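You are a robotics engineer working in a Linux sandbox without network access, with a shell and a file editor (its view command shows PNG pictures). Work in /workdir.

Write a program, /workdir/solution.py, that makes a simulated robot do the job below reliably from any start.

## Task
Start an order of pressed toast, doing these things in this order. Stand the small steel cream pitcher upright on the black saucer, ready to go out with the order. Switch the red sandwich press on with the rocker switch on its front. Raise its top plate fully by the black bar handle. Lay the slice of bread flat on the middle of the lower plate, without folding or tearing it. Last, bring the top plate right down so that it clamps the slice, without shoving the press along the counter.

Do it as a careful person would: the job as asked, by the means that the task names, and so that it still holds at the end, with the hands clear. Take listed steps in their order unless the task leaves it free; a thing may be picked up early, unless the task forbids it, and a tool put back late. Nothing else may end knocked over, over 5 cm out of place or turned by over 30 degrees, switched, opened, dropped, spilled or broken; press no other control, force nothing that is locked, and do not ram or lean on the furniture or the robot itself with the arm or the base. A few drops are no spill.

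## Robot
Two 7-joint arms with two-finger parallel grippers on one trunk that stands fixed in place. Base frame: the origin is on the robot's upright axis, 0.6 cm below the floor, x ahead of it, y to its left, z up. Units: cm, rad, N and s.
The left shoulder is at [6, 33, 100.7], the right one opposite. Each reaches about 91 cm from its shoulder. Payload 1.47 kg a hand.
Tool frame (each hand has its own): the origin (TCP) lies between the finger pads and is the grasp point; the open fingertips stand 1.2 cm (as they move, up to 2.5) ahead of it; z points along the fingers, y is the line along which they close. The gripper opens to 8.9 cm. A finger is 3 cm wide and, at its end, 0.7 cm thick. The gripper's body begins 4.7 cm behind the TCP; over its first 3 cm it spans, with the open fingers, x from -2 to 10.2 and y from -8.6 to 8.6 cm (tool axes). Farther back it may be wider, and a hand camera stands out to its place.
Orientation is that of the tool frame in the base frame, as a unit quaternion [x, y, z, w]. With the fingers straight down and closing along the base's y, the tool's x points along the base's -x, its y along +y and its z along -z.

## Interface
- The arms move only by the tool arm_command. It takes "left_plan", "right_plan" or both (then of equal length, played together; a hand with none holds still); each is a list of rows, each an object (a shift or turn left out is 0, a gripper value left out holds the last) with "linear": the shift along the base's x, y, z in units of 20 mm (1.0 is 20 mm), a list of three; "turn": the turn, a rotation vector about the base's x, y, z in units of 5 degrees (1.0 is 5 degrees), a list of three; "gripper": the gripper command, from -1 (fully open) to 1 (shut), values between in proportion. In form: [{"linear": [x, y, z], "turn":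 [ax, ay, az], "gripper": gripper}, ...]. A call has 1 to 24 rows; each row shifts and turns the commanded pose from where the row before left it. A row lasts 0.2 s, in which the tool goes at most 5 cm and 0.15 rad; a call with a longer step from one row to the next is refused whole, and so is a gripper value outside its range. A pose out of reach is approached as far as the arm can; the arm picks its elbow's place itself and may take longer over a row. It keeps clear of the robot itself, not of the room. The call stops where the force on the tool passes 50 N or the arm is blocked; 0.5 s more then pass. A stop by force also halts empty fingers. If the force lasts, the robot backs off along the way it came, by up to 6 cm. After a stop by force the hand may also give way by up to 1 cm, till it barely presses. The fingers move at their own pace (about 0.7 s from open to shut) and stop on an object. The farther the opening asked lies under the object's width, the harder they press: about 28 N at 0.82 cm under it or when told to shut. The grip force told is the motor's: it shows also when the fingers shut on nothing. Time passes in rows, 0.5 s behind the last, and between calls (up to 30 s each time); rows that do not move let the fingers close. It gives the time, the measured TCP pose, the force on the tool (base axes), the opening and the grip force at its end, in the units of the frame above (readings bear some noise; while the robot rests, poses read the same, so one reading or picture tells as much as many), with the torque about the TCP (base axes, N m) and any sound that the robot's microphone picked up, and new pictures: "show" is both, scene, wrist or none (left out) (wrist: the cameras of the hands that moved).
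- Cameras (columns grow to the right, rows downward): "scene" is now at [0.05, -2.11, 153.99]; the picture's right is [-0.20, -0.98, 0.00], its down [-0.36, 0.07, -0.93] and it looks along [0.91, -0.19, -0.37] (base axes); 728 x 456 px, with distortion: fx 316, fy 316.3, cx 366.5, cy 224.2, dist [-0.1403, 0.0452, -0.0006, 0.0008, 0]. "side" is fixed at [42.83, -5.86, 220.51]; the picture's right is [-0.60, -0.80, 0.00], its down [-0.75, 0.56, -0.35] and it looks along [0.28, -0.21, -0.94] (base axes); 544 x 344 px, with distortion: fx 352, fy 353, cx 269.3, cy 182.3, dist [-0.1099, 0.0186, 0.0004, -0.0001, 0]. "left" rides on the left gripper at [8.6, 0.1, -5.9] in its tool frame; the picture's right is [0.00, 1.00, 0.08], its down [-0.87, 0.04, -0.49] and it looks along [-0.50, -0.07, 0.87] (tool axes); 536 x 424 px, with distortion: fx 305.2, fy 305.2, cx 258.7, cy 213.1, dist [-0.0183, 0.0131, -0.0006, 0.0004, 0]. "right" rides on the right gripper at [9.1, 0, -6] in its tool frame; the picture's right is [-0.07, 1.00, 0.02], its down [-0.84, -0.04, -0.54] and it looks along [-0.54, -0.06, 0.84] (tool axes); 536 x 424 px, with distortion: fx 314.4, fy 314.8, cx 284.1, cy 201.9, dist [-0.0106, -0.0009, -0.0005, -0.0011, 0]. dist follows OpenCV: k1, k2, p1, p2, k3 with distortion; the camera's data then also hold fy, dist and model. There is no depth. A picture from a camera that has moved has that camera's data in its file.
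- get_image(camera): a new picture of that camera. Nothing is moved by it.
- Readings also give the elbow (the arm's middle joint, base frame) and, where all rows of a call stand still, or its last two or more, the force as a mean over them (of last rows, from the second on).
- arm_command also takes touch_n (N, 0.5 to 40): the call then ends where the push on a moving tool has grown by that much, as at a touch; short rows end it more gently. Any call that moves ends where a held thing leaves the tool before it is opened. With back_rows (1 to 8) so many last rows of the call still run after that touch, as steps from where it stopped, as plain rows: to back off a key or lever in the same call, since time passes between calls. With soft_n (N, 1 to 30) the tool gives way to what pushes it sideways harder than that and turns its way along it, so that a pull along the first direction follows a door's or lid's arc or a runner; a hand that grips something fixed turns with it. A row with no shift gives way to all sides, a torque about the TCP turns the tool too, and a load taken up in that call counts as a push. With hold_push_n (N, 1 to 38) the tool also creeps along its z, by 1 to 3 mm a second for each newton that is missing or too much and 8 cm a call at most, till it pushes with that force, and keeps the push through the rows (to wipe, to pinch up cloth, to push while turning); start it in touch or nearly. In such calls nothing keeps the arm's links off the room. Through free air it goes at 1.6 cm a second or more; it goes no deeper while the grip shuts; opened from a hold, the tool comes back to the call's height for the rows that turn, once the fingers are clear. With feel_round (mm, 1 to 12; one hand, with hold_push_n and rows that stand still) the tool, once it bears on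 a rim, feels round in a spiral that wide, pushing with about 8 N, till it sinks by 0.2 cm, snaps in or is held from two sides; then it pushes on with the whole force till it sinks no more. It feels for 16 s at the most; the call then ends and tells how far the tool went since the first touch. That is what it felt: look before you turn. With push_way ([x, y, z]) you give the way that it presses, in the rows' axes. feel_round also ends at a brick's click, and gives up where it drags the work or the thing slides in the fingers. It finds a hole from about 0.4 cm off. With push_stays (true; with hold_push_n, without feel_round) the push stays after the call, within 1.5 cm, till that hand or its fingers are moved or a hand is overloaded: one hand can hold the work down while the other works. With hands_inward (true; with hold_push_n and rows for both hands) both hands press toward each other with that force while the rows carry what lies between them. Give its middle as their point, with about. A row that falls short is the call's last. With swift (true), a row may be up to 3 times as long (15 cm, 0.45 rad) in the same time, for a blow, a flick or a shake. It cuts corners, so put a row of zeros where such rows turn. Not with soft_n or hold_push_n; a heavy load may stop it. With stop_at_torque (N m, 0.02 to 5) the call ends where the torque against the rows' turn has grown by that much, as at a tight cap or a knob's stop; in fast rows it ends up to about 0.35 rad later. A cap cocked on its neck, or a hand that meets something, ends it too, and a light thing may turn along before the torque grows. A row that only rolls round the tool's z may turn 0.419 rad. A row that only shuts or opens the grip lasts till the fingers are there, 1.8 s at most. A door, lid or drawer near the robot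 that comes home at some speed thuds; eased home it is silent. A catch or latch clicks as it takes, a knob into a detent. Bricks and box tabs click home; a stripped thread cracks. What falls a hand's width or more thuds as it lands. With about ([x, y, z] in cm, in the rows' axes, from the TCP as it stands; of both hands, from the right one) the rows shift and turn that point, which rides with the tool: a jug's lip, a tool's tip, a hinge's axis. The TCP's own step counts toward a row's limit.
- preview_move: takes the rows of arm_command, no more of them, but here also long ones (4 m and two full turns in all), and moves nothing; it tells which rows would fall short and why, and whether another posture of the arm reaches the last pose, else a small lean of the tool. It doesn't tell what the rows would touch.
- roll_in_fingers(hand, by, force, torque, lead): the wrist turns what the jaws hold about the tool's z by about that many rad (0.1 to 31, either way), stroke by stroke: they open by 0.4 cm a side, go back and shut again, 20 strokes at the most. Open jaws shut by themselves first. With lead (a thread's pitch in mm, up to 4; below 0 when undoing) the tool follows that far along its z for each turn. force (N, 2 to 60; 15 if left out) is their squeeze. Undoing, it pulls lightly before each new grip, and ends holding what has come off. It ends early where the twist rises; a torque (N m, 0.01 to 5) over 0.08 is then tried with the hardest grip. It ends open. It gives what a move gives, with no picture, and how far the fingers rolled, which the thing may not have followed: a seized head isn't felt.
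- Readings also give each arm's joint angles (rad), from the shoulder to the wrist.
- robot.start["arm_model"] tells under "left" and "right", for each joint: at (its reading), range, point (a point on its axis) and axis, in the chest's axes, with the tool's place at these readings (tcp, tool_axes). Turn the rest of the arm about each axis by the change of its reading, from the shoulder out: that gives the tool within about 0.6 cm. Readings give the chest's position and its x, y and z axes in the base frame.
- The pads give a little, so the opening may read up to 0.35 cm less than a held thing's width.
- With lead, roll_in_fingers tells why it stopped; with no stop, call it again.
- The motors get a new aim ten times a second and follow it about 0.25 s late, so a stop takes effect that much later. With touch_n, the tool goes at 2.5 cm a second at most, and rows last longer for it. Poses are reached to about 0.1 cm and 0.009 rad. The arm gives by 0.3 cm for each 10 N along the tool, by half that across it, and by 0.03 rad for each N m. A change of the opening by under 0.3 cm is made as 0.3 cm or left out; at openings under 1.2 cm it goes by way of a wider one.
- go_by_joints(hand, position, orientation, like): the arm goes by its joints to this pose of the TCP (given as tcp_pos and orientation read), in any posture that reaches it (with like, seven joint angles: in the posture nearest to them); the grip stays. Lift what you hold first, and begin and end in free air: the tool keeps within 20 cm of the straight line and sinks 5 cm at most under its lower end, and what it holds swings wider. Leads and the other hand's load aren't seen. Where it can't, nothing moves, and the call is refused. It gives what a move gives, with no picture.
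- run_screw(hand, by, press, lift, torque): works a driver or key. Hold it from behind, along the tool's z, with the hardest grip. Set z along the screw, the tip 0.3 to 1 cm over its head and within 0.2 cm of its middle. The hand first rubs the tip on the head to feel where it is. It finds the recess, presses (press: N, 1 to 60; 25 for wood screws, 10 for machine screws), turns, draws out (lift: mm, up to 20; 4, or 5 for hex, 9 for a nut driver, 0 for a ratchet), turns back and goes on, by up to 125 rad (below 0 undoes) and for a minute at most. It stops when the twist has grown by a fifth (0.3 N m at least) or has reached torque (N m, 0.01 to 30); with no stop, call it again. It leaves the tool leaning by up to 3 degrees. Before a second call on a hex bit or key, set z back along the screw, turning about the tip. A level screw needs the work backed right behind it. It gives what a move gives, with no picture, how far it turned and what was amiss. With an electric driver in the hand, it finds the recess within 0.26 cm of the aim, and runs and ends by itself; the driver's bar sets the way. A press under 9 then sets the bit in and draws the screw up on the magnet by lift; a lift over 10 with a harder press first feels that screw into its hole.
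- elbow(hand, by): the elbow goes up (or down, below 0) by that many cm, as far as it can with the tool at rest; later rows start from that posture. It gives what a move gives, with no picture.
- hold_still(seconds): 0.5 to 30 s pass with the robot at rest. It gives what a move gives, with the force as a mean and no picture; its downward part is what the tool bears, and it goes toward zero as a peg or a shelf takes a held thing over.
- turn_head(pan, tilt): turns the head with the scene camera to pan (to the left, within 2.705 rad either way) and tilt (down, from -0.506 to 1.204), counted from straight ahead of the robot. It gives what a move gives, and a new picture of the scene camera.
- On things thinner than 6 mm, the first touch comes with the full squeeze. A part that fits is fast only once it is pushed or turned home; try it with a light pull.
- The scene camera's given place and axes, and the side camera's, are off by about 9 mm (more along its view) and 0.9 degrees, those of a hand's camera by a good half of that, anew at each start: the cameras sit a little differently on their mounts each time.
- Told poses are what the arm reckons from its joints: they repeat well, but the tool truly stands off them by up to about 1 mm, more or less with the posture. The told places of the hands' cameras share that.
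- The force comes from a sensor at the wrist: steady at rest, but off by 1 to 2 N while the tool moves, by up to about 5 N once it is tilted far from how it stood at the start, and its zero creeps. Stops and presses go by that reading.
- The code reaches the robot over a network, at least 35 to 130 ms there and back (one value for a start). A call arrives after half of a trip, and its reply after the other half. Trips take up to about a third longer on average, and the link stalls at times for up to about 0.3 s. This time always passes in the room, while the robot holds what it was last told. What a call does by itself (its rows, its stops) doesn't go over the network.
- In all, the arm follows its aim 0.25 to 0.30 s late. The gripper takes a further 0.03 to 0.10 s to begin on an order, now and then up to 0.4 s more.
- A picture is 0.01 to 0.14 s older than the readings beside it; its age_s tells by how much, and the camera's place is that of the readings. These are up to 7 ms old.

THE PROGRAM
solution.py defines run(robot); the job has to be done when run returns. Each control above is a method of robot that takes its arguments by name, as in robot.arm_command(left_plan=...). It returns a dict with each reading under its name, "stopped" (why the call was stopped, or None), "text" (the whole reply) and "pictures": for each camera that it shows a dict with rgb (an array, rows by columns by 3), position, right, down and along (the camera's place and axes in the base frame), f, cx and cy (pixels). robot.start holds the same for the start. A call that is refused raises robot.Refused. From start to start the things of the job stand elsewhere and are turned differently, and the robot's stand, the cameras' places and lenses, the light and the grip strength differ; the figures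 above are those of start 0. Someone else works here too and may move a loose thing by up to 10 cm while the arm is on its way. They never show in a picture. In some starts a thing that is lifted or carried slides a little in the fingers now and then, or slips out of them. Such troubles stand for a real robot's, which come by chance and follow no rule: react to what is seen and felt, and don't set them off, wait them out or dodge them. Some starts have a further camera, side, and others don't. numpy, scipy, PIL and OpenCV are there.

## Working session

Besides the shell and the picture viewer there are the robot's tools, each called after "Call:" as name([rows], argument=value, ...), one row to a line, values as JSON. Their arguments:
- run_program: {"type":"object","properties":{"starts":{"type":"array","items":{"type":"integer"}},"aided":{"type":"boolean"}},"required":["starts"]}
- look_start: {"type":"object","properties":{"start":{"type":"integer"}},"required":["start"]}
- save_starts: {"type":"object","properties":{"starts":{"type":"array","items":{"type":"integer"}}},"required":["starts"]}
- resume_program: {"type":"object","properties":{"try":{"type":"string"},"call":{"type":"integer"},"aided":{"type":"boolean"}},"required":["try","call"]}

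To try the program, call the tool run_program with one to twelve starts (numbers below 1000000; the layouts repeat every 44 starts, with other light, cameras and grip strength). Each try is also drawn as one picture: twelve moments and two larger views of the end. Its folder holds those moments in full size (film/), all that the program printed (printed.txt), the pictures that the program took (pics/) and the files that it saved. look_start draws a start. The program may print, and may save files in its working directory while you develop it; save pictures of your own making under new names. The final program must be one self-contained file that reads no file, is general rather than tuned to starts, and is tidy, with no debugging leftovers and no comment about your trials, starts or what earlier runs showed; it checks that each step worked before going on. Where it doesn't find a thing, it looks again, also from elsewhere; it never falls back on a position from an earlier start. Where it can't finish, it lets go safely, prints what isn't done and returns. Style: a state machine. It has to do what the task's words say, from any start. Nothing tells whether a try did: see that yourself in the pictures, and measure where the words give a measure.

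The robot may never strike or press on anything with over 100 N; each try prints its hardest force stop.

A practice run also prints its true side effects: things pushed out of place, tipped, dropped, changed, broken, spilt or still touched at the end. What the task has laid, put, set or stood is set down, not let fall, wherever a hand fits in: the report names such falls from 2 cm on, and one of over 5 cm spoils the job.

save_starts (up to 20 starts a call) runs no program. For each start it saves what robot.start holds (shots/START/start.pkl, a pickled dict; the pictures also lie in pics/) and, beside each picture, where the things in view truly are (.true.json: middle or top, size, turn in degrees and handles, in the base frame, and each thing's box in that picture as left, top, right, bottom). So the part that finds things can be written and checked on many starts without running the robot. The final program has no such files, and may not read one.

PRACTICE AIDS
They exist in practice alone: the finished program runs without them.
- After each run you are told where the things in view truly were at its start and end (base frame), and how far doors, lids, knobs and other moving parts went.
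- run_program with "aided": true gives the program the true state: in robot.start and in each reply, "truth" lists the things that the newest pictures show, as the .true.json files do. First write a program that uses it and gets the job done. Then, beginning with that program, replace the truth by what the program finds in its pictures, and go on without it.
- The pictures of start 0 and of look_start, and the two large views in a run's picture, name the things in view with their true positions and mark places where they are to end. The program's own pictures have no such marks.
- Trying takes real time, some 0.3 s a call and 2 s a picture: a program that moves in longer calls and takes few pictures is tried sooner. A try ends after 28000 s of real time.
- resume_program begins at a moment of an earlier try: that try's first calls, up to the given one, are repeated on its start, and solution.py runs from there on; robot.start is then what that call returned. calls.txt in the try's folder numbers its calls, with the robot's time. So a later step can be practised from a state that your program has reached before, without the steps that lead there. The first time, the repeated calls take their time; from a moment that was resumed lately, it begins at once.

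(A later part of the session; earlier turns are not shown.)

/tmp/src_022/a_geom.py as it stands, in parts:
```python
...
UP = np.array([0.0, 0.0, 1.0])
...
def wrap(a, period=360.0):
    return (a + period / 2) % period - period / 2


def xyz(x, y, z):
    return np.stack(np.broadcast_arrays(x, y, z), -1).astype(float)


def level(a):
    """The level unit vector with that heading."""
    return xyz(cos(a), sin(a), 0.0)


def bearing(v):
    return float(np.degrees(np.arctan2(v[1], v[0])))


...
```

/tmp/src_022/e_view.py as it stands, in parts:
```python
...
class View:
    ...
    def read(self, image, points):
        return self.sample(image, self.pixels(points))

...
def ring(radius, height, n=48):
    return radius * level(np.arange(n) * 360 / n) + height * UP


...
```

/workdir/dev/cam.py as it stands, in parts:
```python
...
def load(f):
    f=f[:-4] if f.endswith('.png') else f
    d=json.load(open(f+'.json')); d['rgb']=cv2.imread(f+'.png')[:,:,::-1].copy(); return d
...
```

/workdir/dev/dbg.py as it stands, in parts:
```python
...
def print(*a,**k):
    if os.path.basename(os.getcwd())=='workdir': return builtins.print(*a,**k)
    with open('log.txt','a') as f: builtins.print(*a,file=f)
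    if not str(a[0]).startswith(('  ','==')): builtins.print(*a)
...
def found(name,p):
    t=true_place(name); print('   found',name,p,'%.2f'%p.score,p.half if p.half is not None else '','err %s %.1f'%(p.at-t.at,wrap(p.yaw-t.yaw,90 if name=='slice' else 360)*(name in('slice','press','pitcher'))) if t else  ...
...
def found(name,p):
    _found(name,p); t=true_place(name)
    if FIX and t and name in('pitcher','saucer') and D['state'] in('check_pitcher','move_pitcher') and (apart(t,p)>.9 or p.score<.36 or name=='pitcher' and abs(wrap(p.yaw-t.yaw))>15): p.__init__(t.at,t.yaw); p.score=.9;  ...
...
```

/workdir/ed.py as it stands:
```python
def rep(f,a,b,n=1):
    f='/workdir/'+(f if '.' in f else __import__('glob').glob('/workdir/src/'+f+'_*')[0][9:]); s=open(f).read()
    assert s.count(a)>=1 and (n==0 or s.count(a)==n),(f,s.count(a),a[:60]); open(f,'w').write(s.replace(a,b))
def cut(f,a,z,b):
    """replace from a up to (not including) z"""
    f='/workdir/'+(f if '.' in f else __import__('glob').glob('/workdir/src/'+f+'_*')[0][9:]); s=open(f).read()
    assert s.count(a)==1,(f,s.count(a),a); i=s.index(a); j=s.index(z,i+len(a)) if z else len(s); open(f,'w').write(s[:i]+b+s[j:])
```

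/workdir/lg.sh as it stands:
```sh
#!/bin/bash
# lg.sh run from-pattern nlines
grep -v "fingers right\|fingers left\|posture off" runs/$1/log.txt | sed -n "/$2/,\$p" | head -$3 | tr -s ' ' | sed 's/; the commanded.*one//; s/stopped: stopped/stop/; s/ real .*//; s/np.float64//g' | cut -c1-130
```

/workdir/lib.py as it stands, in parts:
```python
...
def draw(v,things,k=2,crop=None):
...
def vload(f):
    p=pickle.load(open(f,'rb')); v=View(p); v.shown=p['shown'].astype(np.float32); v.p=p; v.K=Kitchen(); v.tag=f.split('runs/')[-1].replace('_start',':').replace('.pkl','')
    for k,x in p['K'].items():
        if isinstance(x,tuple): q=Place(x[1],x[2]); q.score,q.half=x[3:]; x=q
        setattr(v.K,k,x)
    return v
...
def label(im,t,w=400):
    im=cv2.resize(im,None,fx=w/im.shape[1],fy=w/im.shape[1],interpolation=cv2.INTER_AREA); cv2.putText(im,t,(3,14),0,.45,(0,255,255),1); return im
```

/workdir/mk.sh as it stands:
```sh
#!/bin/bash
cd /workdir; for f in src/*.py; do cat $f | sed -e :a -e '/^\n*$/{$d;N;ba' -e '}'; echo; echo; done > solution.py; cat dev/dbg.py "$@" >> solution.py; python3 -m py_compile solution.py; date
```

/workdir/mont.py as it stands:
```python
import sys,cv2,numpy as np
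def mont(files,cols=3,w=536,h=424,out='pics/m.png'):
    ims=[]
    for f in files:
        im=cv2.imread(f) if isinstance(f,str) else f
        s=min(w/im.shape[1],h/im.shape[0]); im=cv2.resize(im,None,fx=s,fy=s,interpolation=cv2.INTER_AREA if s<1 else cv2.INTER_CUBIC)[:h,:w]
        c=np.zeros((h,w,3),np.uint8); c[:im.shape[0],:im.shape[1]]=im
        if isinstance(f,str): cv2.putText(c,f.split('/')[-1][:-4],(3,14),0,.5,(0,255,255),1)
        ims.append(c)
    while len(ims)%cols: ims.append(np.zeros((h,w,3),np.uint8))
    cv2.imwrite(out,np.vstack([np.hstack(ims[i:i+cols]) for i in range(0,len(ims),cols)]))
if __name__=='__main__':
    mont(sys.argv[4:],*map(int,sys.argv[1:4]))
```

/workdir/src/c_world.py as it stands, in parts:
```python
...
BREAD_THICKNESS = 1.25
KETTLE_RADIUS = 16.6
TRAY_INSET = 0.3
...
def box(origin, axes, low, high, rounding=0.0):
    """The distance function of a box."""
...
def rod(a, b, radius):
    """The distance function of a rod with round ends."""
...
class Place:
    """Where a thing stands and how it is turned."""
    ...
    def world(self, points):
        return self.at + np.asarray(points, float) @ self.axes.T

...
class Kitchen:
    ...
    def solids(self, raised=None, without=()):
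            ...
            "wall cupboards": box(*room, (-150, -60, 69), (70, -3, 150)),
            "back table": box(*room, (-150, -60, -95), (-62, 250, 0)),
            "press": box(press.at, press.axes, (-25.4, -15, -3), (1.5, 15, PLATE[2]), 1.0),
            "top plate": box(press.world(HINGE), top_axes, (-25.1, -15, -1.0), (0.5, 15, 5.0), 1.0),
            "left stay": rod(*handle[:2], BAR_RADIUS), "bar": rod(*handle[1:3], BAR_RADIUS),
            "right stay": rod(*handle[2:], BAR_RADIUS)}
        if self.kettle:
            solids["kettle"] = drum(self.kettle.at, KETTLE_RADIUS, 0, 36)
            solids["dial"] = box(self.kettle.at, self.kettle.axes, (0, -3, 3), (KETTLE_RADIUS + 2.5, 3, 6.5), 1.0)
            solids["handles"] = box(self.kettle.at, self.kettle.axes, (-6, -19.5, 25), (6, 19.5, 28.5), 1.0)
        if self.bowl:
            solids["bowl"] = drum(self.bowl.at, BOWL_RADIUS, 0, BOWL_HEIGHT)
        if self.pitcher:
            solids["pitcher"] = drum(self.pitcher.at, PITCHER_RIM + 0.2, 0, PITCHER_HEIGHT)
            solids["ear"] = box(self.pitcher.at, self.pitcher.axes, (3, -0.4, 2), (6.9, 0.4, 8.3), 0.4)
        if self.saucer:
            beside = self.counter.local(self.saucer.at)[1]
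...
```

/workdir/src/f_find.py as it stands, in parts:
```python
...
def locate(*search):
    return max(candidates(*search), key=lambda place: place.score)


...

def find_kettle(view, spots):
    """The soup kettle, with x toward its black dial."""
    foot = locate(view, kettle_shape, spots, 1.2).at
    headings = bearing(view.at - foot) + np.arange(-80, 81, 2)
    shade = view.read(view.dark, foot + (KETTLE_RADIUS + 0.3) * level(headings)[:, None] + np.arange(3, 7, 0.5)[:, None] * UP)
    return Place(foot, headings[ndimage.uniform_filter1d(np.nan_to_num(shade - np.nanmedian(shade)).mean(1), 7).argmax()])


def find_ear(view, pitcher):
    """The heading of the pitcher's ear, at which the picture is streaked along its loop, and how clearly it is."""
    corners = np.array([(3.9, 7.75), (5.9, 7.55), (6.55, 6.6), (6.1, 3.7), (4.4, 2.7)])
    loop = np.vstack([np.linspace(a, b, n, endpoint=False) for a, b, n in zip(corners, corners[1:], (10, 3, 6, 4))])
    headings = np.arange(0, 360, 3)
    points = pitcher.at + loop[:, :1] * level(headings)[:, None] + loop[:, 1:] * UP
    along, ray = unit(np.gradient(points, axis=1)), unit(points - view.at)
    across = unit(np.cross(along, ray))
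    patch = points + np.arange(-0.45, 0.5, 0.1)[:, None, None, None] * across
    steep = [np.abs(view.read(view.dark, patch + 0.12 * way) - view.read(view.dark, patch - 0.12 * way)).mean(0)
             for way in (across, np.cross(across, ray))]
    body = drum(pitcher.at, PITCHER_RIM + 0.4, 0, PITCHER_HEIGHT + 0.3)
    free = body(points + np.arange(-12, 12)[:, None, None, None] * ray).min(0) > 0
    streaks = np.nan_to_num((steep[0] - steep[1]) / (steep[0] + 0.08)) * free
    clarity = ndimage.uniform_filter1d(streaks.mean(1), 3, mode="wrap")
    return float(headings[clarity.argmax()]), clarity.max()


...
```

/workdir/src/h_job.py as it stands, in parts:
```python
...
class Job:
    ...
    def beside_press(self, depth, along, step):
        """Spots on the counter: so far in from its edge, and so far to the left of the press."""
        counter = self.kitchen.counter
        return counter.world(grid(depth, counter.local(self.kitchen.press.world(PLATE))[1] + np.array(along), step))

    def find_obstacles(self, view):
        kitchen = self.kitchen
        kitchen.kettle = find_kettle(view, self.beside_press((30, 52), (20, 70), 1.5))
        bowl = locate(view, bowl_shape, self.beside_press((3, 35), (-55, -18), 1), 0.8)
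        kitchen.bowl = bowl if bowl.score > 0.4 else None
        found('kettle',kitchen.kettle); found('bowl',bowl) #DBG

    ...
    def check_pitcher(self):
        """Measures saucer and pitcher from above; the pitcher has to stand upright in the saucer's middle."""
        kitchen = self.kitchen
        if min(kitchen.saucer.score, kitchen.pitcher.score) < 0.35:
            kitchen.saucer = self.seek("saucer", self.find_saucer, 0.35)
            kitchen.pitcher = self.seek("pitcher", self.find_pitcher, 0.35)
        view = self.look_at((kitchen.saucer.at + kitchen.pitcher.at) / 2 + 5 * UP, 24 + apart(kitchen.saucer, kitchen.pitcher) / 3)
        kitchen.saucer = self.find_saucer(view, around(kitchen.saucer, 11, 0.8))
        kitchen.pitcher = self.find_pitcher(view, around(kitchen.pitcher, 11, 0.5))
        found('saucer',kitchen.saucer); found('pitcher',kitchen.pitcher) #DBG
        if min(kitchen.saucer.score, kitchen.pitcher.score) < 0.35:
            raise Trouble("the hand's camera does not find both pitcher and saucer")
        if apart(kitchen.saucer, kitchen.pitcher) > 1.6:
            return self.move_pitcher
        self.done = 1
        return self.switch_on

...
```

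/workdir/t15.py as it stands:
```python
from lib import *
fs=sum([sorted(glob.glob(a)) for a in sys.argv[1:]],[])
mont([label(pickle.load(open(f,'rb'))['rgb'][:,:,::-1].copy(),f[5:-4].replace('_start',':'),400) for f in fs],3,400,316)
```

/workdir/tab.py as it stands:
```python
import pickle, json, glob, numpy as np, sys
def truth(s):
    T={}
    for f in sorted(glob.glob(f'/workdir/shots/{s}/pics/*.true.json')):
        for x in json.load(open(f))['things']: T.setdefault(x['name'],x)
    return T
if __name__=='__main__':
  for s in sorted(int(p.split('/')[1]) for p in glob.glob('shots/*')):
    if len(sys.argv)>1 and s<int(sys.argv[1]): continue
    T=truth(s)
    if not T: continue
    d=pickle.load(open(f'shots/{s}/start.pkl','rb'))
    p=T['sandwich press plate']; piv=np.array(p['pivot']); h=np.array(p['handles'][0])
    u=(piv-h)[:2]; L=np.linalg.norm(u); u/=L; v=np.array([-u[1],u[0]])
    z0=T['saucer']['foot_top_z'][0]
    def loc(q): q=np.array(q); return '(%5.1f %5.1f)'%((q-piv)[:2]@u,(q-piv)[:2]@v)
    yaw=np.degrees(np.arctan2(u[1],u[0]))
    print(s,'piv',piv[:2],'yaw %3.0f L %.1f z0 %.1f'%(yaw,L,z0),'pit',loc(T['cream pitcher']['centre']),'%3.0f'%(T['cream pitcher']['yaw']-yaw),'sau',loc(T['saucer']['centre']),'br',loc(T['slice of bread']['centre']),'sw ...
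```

```bash
cd /workdir && export OMP_NUM_THREADS=1 OPENBLAS_NUM_THREADS=1; python3 - <<'E'
from ed import *
cut('f','def find_kettle(view, spots):','def find_ear(','''def find_dial(view, kettle):
    """The soup kettle's place with x toward its black dial, and how clearly that shows."""
    near_side = np.degrees(np.arccos(min(KETTLE_RADIUS / np.linalg.norm((view.at - kettle.at)[:2]), 1))) + 10
    headings = bearing(view.at - kettle.at) + np.arange(-near_side, near_side)
    shade = view.read(view.dark, kettle.at + (KETTLE_RADIUS + 0.3) * level(headings)[:, None] + np.arange(4, 7, 0.5)[:, None] * UP)
    shade = np.ma.masked_invalid(shade)
    clarity = ndimage.uniform_filter1d((shade - np.ma.median(shade)).filled(0).mean(1), 13)
    kettle = Place(kettle.at, headings[clarity.argmax()])
    kettle.clarity = clarity.max()
    return kettle


''')
rep('h','''kitchen.kettle = find_kettle(view, self.beside_press((30, 52), (20, 70), 1.5))''','''kitchen.kettle = find_dial(view, locate(view, kettle_shape, self.beside_press((30, 52), (20, 70), 1.5), 1.2))''')
rep('h','''        found('saucer',kitchen.saucer); found('pitcher',kitchen.pitcher) #DBG
''','''        kettle = find_dial(view, kitchen.kettle)
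        if kettle.clarity > 0.75:
            kitchen.kettle = kettle
        found('saucer',kitchen.saucer); found('pitcher',kitchen.pitcher); print('   dial',kettle,kettle.clarity) #DBG
''')
rep('c','(0, -3, 3), (KETTLE_RADIUS + 2.5, 3, 6.5), 1.0)','(0, -3, 2.5), (KETTLE_RADIUS + 2.5, 3, 7.5), 1.0)')
E
grep -n "def find_ear" -B3 src/f_find.py | head; cat > t21.py <<'E'
from lib import *
for d in sorted(glob.glob('runs/03[247]_*')+glob.glob('runs/029*')):
    o=[]
    T=vload(sorted(glob.glob(d+'/v*'))[-1]).p['truth']
    if 'soup kettle heat dial' not in T: print(d,'nodial'); continue
    t=bearing(np.array(T['soup kettle heat dial']['axis']))
    K=vload(sorted(glob.glob(d+'/v*check_pitcher*'))[0]).K
    for f in sorted(glob.glob(d+'/v02*')+glob.glob(d+'/v*check_pitcher*'))[:3]:
        v=vload(f); k=find_dial(v,K.kettle); o.append('%s %4.0f %.2f'%(f.split('/')[-1][4:7],wrap(k.yaw-t),k.clarity))
    print(d[5:].ljust(12),' | '.join(o))
E
python3 t21.py
```

```text
121-    return kettle
122-
123-
124:def find_ear(view, pitcher):
029_start0   ali    6 0.88 | che    3 0.92 | che   -4 0.52
029_start16  ali   -4 1.00 | che   -0 1.05 | che  -47 0.01
029_start2   ali   10 0.92 | che   14 0.26 | che   23 0.04
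029_start3   ali    9 1.14 | che    1 1.04 | che  -68 0.00
029_start4   ali  114 1.02 | che    1 1.27 | che  -71 0.00
029_start57  ali    4 1.14 | che   -0 1.01 | che  -88 0.00
029_start6   ali   72 1.12 | che   -2 1.21 | che   -6 0.86
029_start7   ali  112 0.19 | che   95 0.10 | che   59 0.00
032_start10  ali   -3 1.07 | che   -0 0.85 | che    9 0.17
032_start11  ali   -2 0.96 | che    1 1.12 | che   -2 0.98
032_start12  ali    4 0.93 | che    0 1.14 | che  -74 0.00
032_start14  ali    4 1.05 | che    2 1.00 | che   -0 1.07
032_start16  ali   -4 1.06 | che   -0 1.04 | che  -46 0.01
032_start18  ali    2 1.11 | che   -3 1.10 | che   -2 1.17
032_start5   ali   54 0.88 | che   -1 0.91 | che  -63 0.00
032_start6   ali   72 1.12 | che   -2 1.21 | che   -5 0.89
032_start8   ali    0 0.68 | che    4 0.82 | che  -32 0.00
032_start9   ali  102 1.07 | che    0 0.96 | che   -1 1.21
034_start1   ali  121 0.94 | che   -2 1.12 | che  -67 0.00
runs/034_start13 nodial
034_start15  ali   -3 1.17 | che   -3 1.05 | che  -44 0.00
034_start17  ali   -3 1.22 | che   -0 1.23 | che  -71 0.00
034_start19  ali   -5 0.94 | che   15 0.25 | che  -23 0.00
034_start44  ali   -3 1.02 | che    1 1.14 | che   -0 1.21
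034_start47  ali    7 1.09 | che    1 1.03 | che    5 0.86
034_start51  ali  163 1.27 | che  134 0.94 | che  -29 0.00
034_start54  ali  132 0.53 | che   -1 0.90 | che    6 0.58
034_start62  ali   -0 1.10 | che   -1 1.05 | che   -0 1.19
037_start10  ali   -3 1.02 | che   -0 0.85 | che   80 0.12
037_start13  ali    3 1.07 | che    3 1.09 | che   -4 0.05
037_start18  ali    2 1.11 | che   -3 1.09 | che   -2 1.17
037_start44  ali   -4 1.01 | che    1 1.13 | che    0 1.29
037_start46  ali  161 1.37 | che    4 0.91 | che  -24 0.00
037_start48  ali   -1 1.13 | che   -1 1.23 | che    5 0.51
037_start50  ali   61 0.65 | che   -2 1.08 | che   -3 1.13
037_start60  ali   -2 0.67 | che    2 1.10 | che   -9 0.90
```

```bash
cd /workdir && export OMP_NUM_THREADS=1 OPENBLAS_NUM_THREADS=1; python3 - <<'E'
from ed import *
rep('f','''    near_side = np.degrees(np.arccos(min(KETTLE_RADIUS / np.linalg.norm((view.at - kettle.at)[:2]), 1))) + 10
    headings = bearing(view.at - kettle.at) + np.arange(-near_side, near_side)
''','''    headings = bearing(view.at - kettle.at) + np.arange(-72, 73)
''')
E
python3 t21.py | awk '{ if (($3>12||$3<-12)||($7>12||$7<-12)) print }'; python3 t15.py 'runs/034_start51/v0[24]*' 'runs/037_start46/v0[24]*' 'runs/034_start19/v0[24]*'
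```

```text
029_start2   ali   10 0.92 | che   15 0.27 | che   23 0.04
029_start7   ali  113 0.19 | che   95 0.10 | che   59 0.00
032_start5   ali   30 0.87 | che   -1 0.92 | che  -64 0.00
032_start6   ali   49 0.86 | che   -2 1.21 | che   -4 0.89
runs/034_start13 nodial
034_start19  ali   -6 1.08 | che   15 0.24 | che  -16 0.00
034_start51  ali  141 0.90 | che  134 0.94 | che  -23 0.00
037_start46  ali  143 0.82 | che    4 0.92 | che  -16 0.00
037_start50  ali   56 0.58 | che   -2 1.06 | che   -3 1.13
```

View /workdir/pics/m.png

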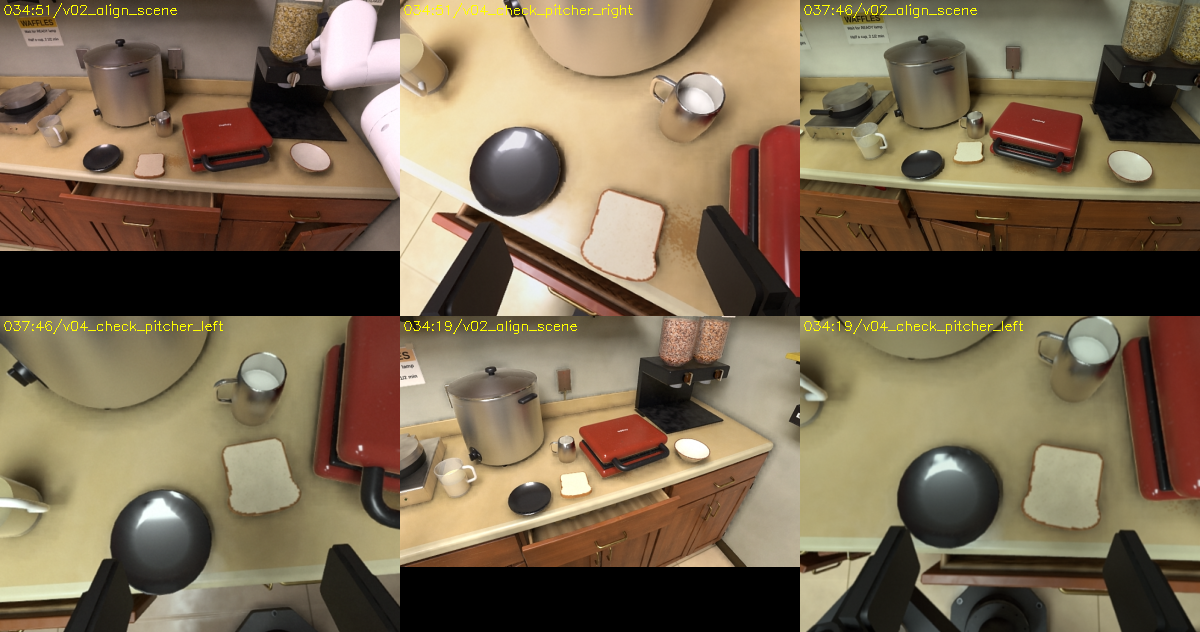

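```bash
cd /workdir && export OMP_NUM_THREADS=1 OPENBLAS_NUM_THREADS=1; python3 - <<'E'
from ed import *
rep('f','''def find_dial(view, kettle):
    """The soup kettle's place with x toward its black dial, and how clearly that shows."""
    headings = bearing(view.at - kettle.at) + np.arange(-72, 73)
''','''def find_dial(view, kettle, counter):
    """The soup kettle's place with x toward the black dial on its front, and how clearly that shows."""
    headings = counter.yaw + np.arange(114, 247)
    headings = headings[np.abs(wrap(headings - bearing(view.at - kettle.at))) < 85]
''')
rep('h','''        kitchen.kettle = find_dial(view, locate(view, kettle_shape, self.beside_press((30, 52), (20, 70), 1.5), 1.2))''','''        kettle = locate(view, kettle_shape, self.beside_press((30, 52), (20, 70), 1.5), 1.2)
        kitchen.kettle = find_dial(view, kettle, kitchen.counter)''')
rep('h','find_dial(view, kitchen.kettle)','find_dial(view, kitchen.kettle, kitchen.counter)')
E
sed -i 's/find_dial(v,K.kettle)/find_dial(v,K.kettle,K.counter)/' t21.py
python3 t21.py | awk '{ if (($3>12||$3<-12)||($7>12||$7<-12)) print }'; python3 -c "
import pickle
K=pickle.load(open('kitchens.pkl','rb'))
for s in K: print(s,K[s].get('kettle'),K[s]['counter'][1])
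"; ls shots | tr '\n' ' '; ls shots/5 shots/5/pics
```

```text
029_start2   ali   10 0.96 | che   14 0.26 | che   24 0.04
029_start7   ali  115 0.24 | che   95 0.10 | che   59 0.00
032_start5   ali  -17 0.47 | che   -1 0.92 | che  -64 0.00
runs/034_start13 nodial
034_start19  ali   -6 1.10 | che   15 0.24 | che  -17 0.00
034_start51  ali   98 0.29 | che    6 0.20 | che  -17 0.00
037_start46  ali  -13 0.23 | che    4 0.92 | che  -18 0.00
0 (array([97.76025382,  3.56761194, 92.00000013]), 0.6371650708754535) 2.7274506120767716
2 (array([98.45401157, 32.36310491, 91.50000007]), 0.5769702769338281) -4.685020174449011
3 (array([90.42738067, 26.39794484, 91.30000017]), 0.5648654312676307) 2.459742464055438
4 (array([ 96.90972293, -38.24126871,  91.80000013]), -1.2621935616632562) -38.903793023494636
5 (array([ 90.47182363, -39.47018453,  90.90000004]), 0.36206045167386947) -38.4435812467412
6 (array([74.7548913 , 28.73159562, 90.70000007]), -1.0221051034073296) 4.180798439089503
7 (array([92.01327999, 32.03691798, 92.20000007]), 0.7258313633106823) -5.040946045102226
8 (array([ 95.45423307, -41.2592634 ,  92.10000008]), 0.6477463208462702) -43.48679235543543
9 (array([ 80.97621623, -48.57790999,  91.90000007]), -0.6889463148959649) -43.53984336720306
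10 (array([86.18876953, 29.5560795 , 91.10000011]), -0.563425159896429) 4.133946386577868
11 (array([88.17314659, 30.06102554, 91.89999999]), 0.11678702654075757) -3.1131081199274995
12 (array([80.90298056, 24.56533924, 90.70000013]), 1.502569349730991) 7.286181526397885
13 (array([96.07678221, 29.90564422, 90.80000013]), 0.8904366144435709) -2.479341785269458
14 (array([90.25503861, 24.22105894, 92.10000015]), -0.061302443314438904) 4.081490122977473
15 (array([ 85.7993552 , -43.73416779,  90.40000005]), 0.025035879552596896) -41.856657260386555
16 (array([92.56926043, 31.92248342, 92.20000015]), -0.011569778553255361) 6.089939049012017
17 (array([94.34064047, 34.64744004, 92.30000007]), 0.03185586654366723) -7.047380178505925
18 (array([ 86.67812252, -47.46209615,  90.50000001]), 0.3635259086070448) -47.6154890812404
19 (array([64.14520214, 68.65098072, 92.40000001]), 0.08736976862127932) 41.47922486411913
0 1 10 11 12 13 14 15 16 17 18 19 2 3 4 5 6 7 8 9 shots/5:
pics
start.pkl

shots/5/pics:
000_left.json
000_left.png
000_left.true.json
000_right.json
000_right.png
000_right.true.json
000_scene.json
000_scene.png
000_scene.true.json
000_side.json
000_side.png
000_side.true.json
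```

```bash
cd /workdir && export OMP_NUM_THREADS=1 OPENBLAS_NUM_THREADS=1; python3 - <<'E'
from lib import *
K=pickle.load(open('kitchens.pkl','rb'))
for s in K:
    T=truth(s)
    if 'soup kettle heat dial' in T:
        t=bearing(np.array(T['soup kettle heat dial']['axis']))
    else: t=T['soup kettle']['yaw']-90
    K[s]['kettle']=(K[s]['kettle'][0],t); print(s,round(wrap(t-K[s]['counter'][1]-180)),end='; ')
pickle.dump(K,open('kitchens.pkl','wb'))
E
echo; ONLY=pitch python3 dry.py 5 6 16 11 9 14 0 | grep -v settle
```

```text
START 5 counter yaw -38 robot [-50.  40.]
pitch left 0.26 [(0, 70)] [ 0.8   0.43 -0.    1.23 -0.12  0.76  0.18]
pitch right 4.05 [(90, 65, 7.4)] [-1.06  0.44  0.98  1.52  0.02  1.14 -1.08]
headroom 9.0
park
START 6 counter yaw 4 robot [-31.  25.]
pitch right 0.26 [(15, 70)] [-0.86 -0.49  1.75  1.59  0.03  0.86  0.71]
pitch right 5.56 [(48, 44, 8.2)] [-0.04  0.33  0.83  1.91 -0.29  0.22  0.02]
headroom -1.7
park
START 16 counter yaw 6 robot [-51.  35.]
pitch left 0.16 [(0, 70)] [ 0.01 -0.34  0.25  2.09 -0.26  0.7   0.52]
pitch left 9.26 [(-36, 44, 8.2)] [-0.31  0.39  0.61  1.71  0.07  0.33 -0.4 ]
headroom 4.7
park
START 11 counter yaw -3 robot [-41.  34.]
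pitch left 0.2 [(0, 70)] [ 0.21 -0.61  0.03  2.34 -0.16  0.69  0.26]
pitch left 2.01 [(54, 58, 7.4)] [ 1.05  0.65 -0.83  1.19 -0.07  1.29  1.27]
headroom 8.1
park
START 9 counter yaw -44 robot [-46.  31.]
pitch right 0.16 [(0, 70)] [-0.56 -0.54  0.78  2.03 -0.26  1.08  1.06]
pitch right 3.63 [(90, 72, 7.4)] [-1.2   0.09  0.83  1.74  0.24  1.23 -1.26]
headroom 0.6
park
START 14 counter yaw 4 robot [-46.  39.]
pitch left 0.16 [(0, 70)] [-0.18 -0.6   0.51  2.17 -0.    0.82  0.43]
pitch left 4.46 [(-30, 44, 7.4)] [-0.12  0.33  0.51  1.79 -0.19  0.27  0.01]
headroom 2.2
park
START 0 counter yaw 3 robot [-56.  64.]
pitch left 0.22 [(0, 70)] [ 1.49  0.44 -1.02  1.39 -0.09  0.91  0.72]
pitch right 4.83 [(42, 51, 8.2)] [-0.25  0.69  0.61  1.17  0.02  0.8  -0.65]
headroom 6.4
parkTraceback (most recent call last):
  File "<stdin>", line 7, in <module>
KeyError: 'soup kettle'
```

```bash
cd /workdir && export OMP_NUM_THREADS=1 OPENBLAS_NUM_THREADS=1; python3 - <<'E'
from lib import *
K=pickle.load(open('kitchens.pkl','rb'))
for s,t in {5:-164,6:-144,16:-131,11:-149,9:141,14:-173,0:-174,13:-176,12:171,10:148,18:121,8:95,15:117,17:162,3:170,4:138}.items():
    K[s]['kettle']=(K[s]['kettle'][0],t)
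pickle.dump(K,open('kitchens.pkl','wb'))
E
echo; ONLY=pitch python3 dry.py 5 6 16 11 9 14 0 | grep -v 'settle\|park\|headroom'
```

```text
START 5 counter yaw -38 robot [-50.  40.]
pitch left 0.26 [(0, 70)] [ 0.8   0.43 -0.    1.23 -0.12  0.76  0.18]
pitch right 6.16 [(-24, 51, 8.2)] [-1.92 -0.6   1.75  1.76 -0.    0.89  1.08]
START 6 counter yaw 4 robot [-31.  25.]
pitch right 0.26 [(15, 70)] [-0.86 -0.49  1.75  1.59  0.03  0.86  0.71]
pitch right 6.49 [(42, 44, 9.0)] [ 0.04  0.3   0.75  1.9  -0.51  0.23  0.33]
START 16 counter yaw 6 robot [-51.  35.]
pitch left 0.16 [(0, 70)] [ 0.01 -0.34  0.25  2.09 -0.26  0.7   0.52]
pitch left 13.17 [(-30, 51, 9.0)] [-0.26  0.44  0.61  1.57 -0.22  0.53 -0.05]
START 11 counter yaw -3 robot [-41.  34.]
pitch left 0.2 [(0, 70)] [ 0.21 -0.61  0.03  2.34 -0.16  0.69  0.26]
pitch left 2.02 [(54, 58, 7.4)] [ 1.05  0.65 -0.83  1.19 -0.07  1.29  1.27]
START 9 counter yaw -44 robot [-46.  31.]
pitch right 0.16 [(0, 70)] [-0.56 -0.54  0.78  2.03 -0.26  1.08  1.06]
pitch right 3.63 [(90, 72, 7.4)] [-1.2   0.09  0.83  1.74  0.24  1.23 -1.26]
START 14 counter yaw 4 robot [-46.  39.]
pitch left 0.16 [(0, 70)] [-0.18 -0.6   0.51  2.17 -0.    0.82  0.43]
pitch left 4.48 [(-30, 44, 7.4)] [-0.12  0.33  0.51  1.79 -0.19  0.27  0.01]
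START 0 counter yaw 3 robot [-56.  64.]
pitch left 0.22 [(0, 70)] [ 1.49  0.44 -1.02  1.39 -0.09  0.91  0.72]
pitch right 4.83 [(42, 51, 8.2)] [-0.25  0.69  0.61  1.17  0.02  0.8  -0.65]
```

```bash
cd /workdir && export OMP_NUM_THREADS=1 OPENBLAS_NUM_THREADS=1; cat > t22.py <<'E'
from lib import *
ims=[]
for g in ['032_start9/v04','032_start10/v04','032_start16/v04','032_start11/v04','037_start50/v06','034_start44/v04']:
    v=vload(glob.glob('runs/'+g+'*')[0]); t=v.p['truth']['soup kettle heat dial']
    P=Place(t['pivot'],bearing(np.array(t['axis'])))
    r=lambda rad,x: P.world(ring(rad,x,24)[:,[2,0,1]])
    ims.append(label(draw(v,[r(2.7,0),r(1.6,1.0),P.world(xyz(2.0,0,np.arange(-1.5,1.6,.5)))],5,60),g))
mont(ims,3,400,360)
E
python3 t22.py
```

```text
(no output)
```

View /workdir/pics/m.png

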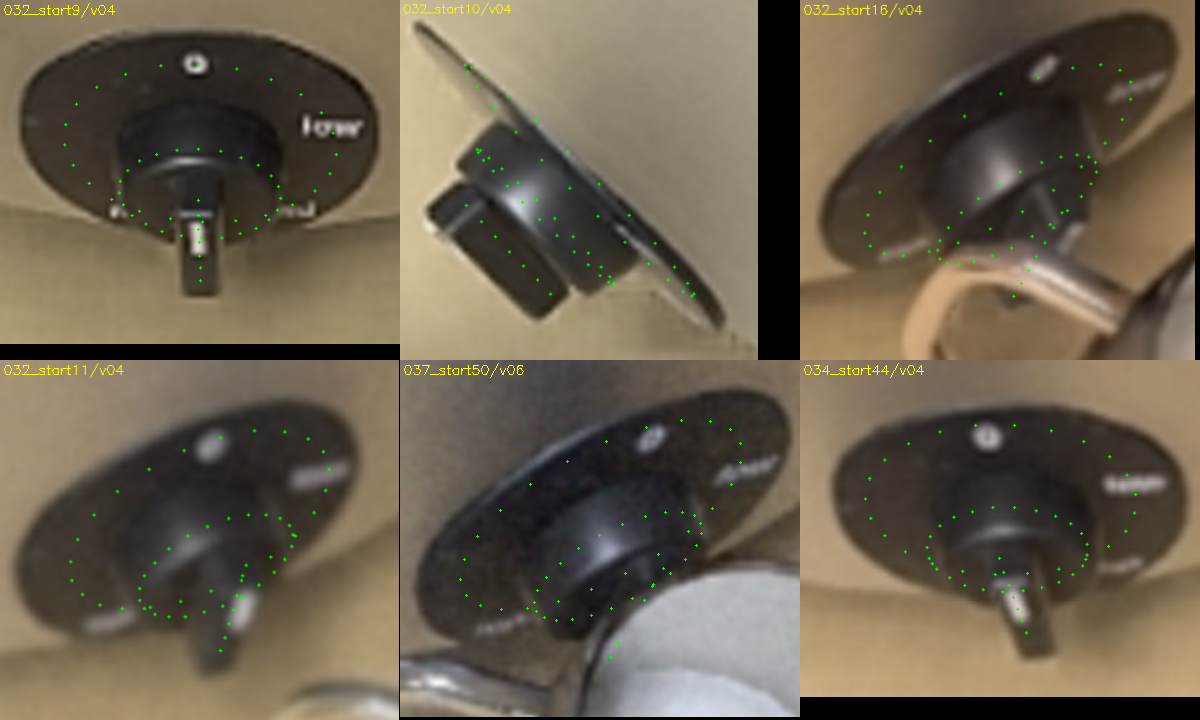

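```bash
cd /workdir && export OMP_NUM_THREADS=1 OPENBLAS_NUM_THREADS=1; python3 - <<'E'
from ed import *
rep('c','box(self.kettle.at, self.kettle.axes, (0, -3, 2.5), (KETTLE_RADIUS + 2.5, 3, 7.5), 1.0)','rod(*self.kettle.world(xyz((0, KETTLE_RADIUS + 0.6), 0, DIAL_HEIGHT)), 2.0)')
rep('c','KETTLE_RADIUS = 16.6','KETTLE_RADIUS, DIAL_HEIGHT = 16.6, 5.2')
rep('f','''    shade = view.read(view.dark, kettle.at + (KETTLE_RADIUS + 0.3) * level(headings)[:, None] + np.arange(4, 7, 0.5)[:, None] * UP)
    shade = np.ma.masked_invalid(shade)
''','''    band = (KETTLE_RADIUS + 0.3) * level(headings)[:, None] + xyz(0, 0, DIAL_HEIGHT + np.linspace(-1.2, 1.2, 6))
    shade = np.ma.masked_invalid(view.read(view.dark, kettle.at + band))
''')
E
python3 t21.py | awk '{ if (($3>12||$3<-12)||($7>12||$7<-12)) print }';  ONLY=pitch python3 dry.py 5 6 16 | grep -v 'settle\|park\|headroom'; ./lg.sh 037_start10 'move_pitcher' 14; ./lg.sh 037_start60 lower_plate 14;  ./lg.sh 037_start44 lower_plate 14; sed -n 1,60p src/b_arm.py
```

```text
029_start2   ali    9 0.96 | che   14 0.26 | che   24 0.04
029_start7   ali  115 0.24 | che   95 0.10 | che   59 0.00
032_start5   ali  -17 0.48 | che   -1 0.92 | che  -64 0.00
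runs/034_start13 nodial
034_start19  ali   -6 1.10 | che   15 0.24 | che  -17 0.00
034_start51  ali   98 0.29 | che    6 0.20 | che  -17 0.00
037_start46  ali  -13 0.23 | che    4 0.92 | che  -18 0.00
START 5 counter yaw -38 robot [-50.  40.]
pitch left 0.26 [(0, 70)] [ 0.8   0.43 -0.    1.23 -0.12  0.76  0.18]
pitch right 4.9 [(90, 65, 8.2)] [-1.06  0.44  0.98  1.52  0.02  1.14 -1.08]
START 6 counter yaw 4 robot [-31.  25.]
pitch right 0.26 [(15, 70)] [-0.86 -0.49  1.75  1.59  0.03  0.86  0.71]
pitch right 5.78 [(48, 44, 8.2)] [-0.04  0.33  0.83  1.91 -0.29  0.22  0.02]
START 16 counter yaw 6 robot [-51.  35.]
pitch left 0.16 [(0, 70)] [ 0.01 -0.34  0.25  2.09 -0.26  0.7   0.52]
pitch left 11.4 [(-36, 30, 9.0)] [-0.62  0.5   0.96  1.93 -0.   -0.09 -0.47]
== move_pitcher call 22 t 42.3
 chose right 7.07 [(54, 58, 9.0)] [ 0.13 0.8 0.58 0.93 -0.13 1.01 -0.52]
 found pitcher <[74.65 5.23 91.28] 105.0> 0.62 err [ 0.13 -0.18 0.18] -1.0
 found saucer <[55.37 27.96 91.28] 0.0> 0.61 err [ 0.17 -0.14 0.18] 0.0
 stop in row 15 (right hand): TOUCH [array([ 1.2, -0.6, -0.8])]
 sunk -0.87
== check_pitcher call 36 t 69.4
 chose right 0.26 [(15, 70)] [ 1.72 0.48 -0.82 1.49 -0.17 0.74 0.82]
 found saucer <[55.25 28.21 91.28] -0.0> 0.65 err [0.05 0.11 0.18] -0.0
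 found pitcher <[54.89 27.84 92.18] 120.0> 0.55 err [0.19 0.12 0.18] 3.0
== switch_on call 40 t 73.7
 chose right 0.2 [(0, 70)] [ 0.71 -0.55 -0.26 2.14 -0.49 0.88 0.55]
 found press <[ 79.61 -13.01 91.28] 21.1> 0.73 err [-0.09 -0.01 0.23] 0.1
 chose right 2.98 [(30, 20, -45)] [ 1.1 -1.41 -1.55 2.5 -0.43 0.49 -1.91]
== lower_plate call 147 t 276.9
 refused 0 7 7 9 [11.5 16.2 17. 13.8 11. 9.4 7. 4.7] [ 0.25 0.5 0.06 1.36 -0.02 -0.22 -1.29]
 refused 0 7 7 9 [11.5 16.2 17.4 14.2 11.5 9.7 7. 4.7] [ 0.24 0.5 0.1 1.36 0.03 -0.22 -1.37]
 chose right 10.55 (0, 20, -2, 90, 0, 2.3) [ 0.36 0.6 -0.05 1.26 -0.02 -0.32 1.62]
 arc 100.0 92.0 92.5 [ 2.66 -0.25 3.9 ] [0. 0. 0.]
 stop in row 13 (right hand): the held thing left the tool [array([ 1. , 0.2, -5.2])]
 lost w 2.2 g 8.1 F [ 1. 0.2 -5.2] (array([ 0.28, 26.89, 5.41]), array([17.47, 17.17, 6.57]))
lower_plate: stopped in row 13 (right hand): the held thing left the tool
== check_lowered call 162 t 317.1
 plate 0.96 0.44 [0.44]
Done: the pitcher is on the saucer, and the press is on and shut on the slice.
== lower_plate call 132 t 232.4
 LED off [-0.09 0.01 0.21 0. 0.25 0. -0.35]
 chose right 8.1 (0, 20, -2, -90, 0, 2.3) [-0.29 0.6 0.38 1.3 0.11 -0.34 -1.89]
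 arc 100.0 92.0 92.4 [-0.28 -1.21 2.5 ] [0. 0. 0.]
 stop in row 8 (right hand): the held thing left the tool [array([-1.9, -0.6, -1.3])]
 lost w 1.76 g 0.1 F [-1.9 -0.6 -1.3] (array([ -0.17, -30.62, -4.78]), array([14.97, 22.28, 6.49]))
lower_plate: stopped in row 8 (right hand): the held thing left the tool
== check_lowered call 147 t 271.5
 plate 0.97 0.63 [0.63]
Done: the pitcher is on the saucer, and the press is on and shut on the slice.
# ---------------------------------------------------------------- arm model

# Balls that cover the right arm's links (the left arm is its mirror image): the number of
# joints that carry the ball, its place from the shoulder with all joints at zero, its radius.
LINK_BALLS = np.array([
    (2, 0, 5, 1, 6.2), (2, 0, 5, 10, 5.8), (2, 0, 1, 17, 5.5), (3, 1.5, 1, 23, 5.5),
    (3, 5.2, 2, 29.3, 5.8), (4, 5.2, -6, 29.3, 5.8), (4, 1.5, -6, 35, 5), (4, -2.5, -3, 41, 5),
    (4, -2.5, 0, 47, 4.6), (5, -2.5, -2.5, 52, 4.8), (5, -2.5, -7, 57, 4.2), (5, -2.5, -6, 63.5, 4.6),
    (6, -2.5, 1, 63.5, 4.8), (6, -9.5, 0, 63, 5), (6, -10.1, 0, 68, 4.4), (6, -10.1, 0, 72.5, 4.4)])
FINGER_BALLS, HAND_BALLS = 24, 47


def hand_balls(opening):
    """Balls (x, y, z, radius) that cover the gripper in its tool frame, the fingers first."""
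    y, tip = opening / 2, lead(opening)
    knuckle = (0, np.interp(opening, (0, 3, OPEN), (4.5, 5.9, 7.9)),
               np.interp(opening, (0, 3, OPEN), (-4.5, -5.0, -7.1)), 1.0)
    pad = [(x, y + 0.35, tip - back, 0.4) for x in (-1.2, 0, 1.2) for back in (0.4, 1.9, 3.5)]
    finger = pad + [(0, y + 0.75, tip - back, 0.7) for back in (1.5, 2.7, 3.9)]
    side = [knuckle, (0, y + 1.1, tip - 4.7, 1.1), (0, y + 2.6, tip - 6.2, 1.1), (0, 3.2, -7.2, 2.5),
            (0.8, 2.3, -10.5, 3.0), (-0.8, 2.3, -10.5, 3.0), (0, 4.5, -17, 1.4), (-4.0, 1.0, -9.2, 1.4),
            (-4.0, 1.0, -11.6, 1.4)]
    middle = [(0, 0, -8, 3.4), (0, 0, -13.5, 4.3), (5.3, 0, -10.8, 1.2), (7.2, 0, -9.5, 1.2), (9.5, 0, -7.6, 2.6)]
    mirror = np.array([1, -1, 1, 1])
    return np.vstack([finger, finger * mirror, side, side * mirror, middle])


class Arm:
    """Kinematics of one arm; all methods work on batches of joint angles."""

    def __init__(self, model, chest):
        self.limits = np.array(model["range"])
        self.points = np.array(model["point"]) + chest
        self.axes = unit(model["axis"])
        self.tcp = np.array(model["tcp"]) + chest
        self.tool = Rotation.from_matrix(np.array(model["tool_axes"]).T).as_matrix()
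        spins, shifts = self.links(-np.array([model["at"]]))
        self.points = np.einsum("kij,kj->ki", spins[0, :7], self.points) + shifts[0, :7]
        self.axes = np.einsum("kij,kj->ki", spins[0, :7], self.axes)
        self.tcp, self.tool = spins[0, 7] @ self.tcp + shifts[0, 7], spins[0, 7] @ self.tool
        self.shoulder = self.points[0]
        self.sense = np.sign(self.axes[0, 2])
        self.cover = LINK_BALLS[:, 1:4] * [1, self.sense, 1] + self.shoulder

    def links(self, q):
        spins = np.tile(np.eye(3), (len(q), 8, 1, 1))
        shifts = np.zeros((len(q), 8, 3))
        for k, (point, axis) in enumerate(zip(self.points, self.axes)):
            K = np.cross(np.eye(3), axis)
            a = q[:, k, None, None]
            spins[:, k + 1] = spins[:, k] @ (np.eye(3) + np.sin(a) * K + (1 - np.cos(a)) * (K @ K))
            shifts[:, k + 1] = shifts[:, k] + (spins[:, k] - spins[:, k + 1]) @ point
        return spins, shifts

    def pose(self, q):
        spins, shifts = self.links(q)
        return spins[:, 7] @ self.tcp + shifts[:, 7], spins[:, 7] @ self.tool

    def follow(self, q, position, axes, rounds=3):
        """Goes to a pose with the least joint motion; gives the joints and what is left of the way."""
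```

```bash
cd /workdir && ./mk.sh; ls FIX 2>/dev/null
```

```text
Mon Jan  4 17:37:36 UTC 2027
```

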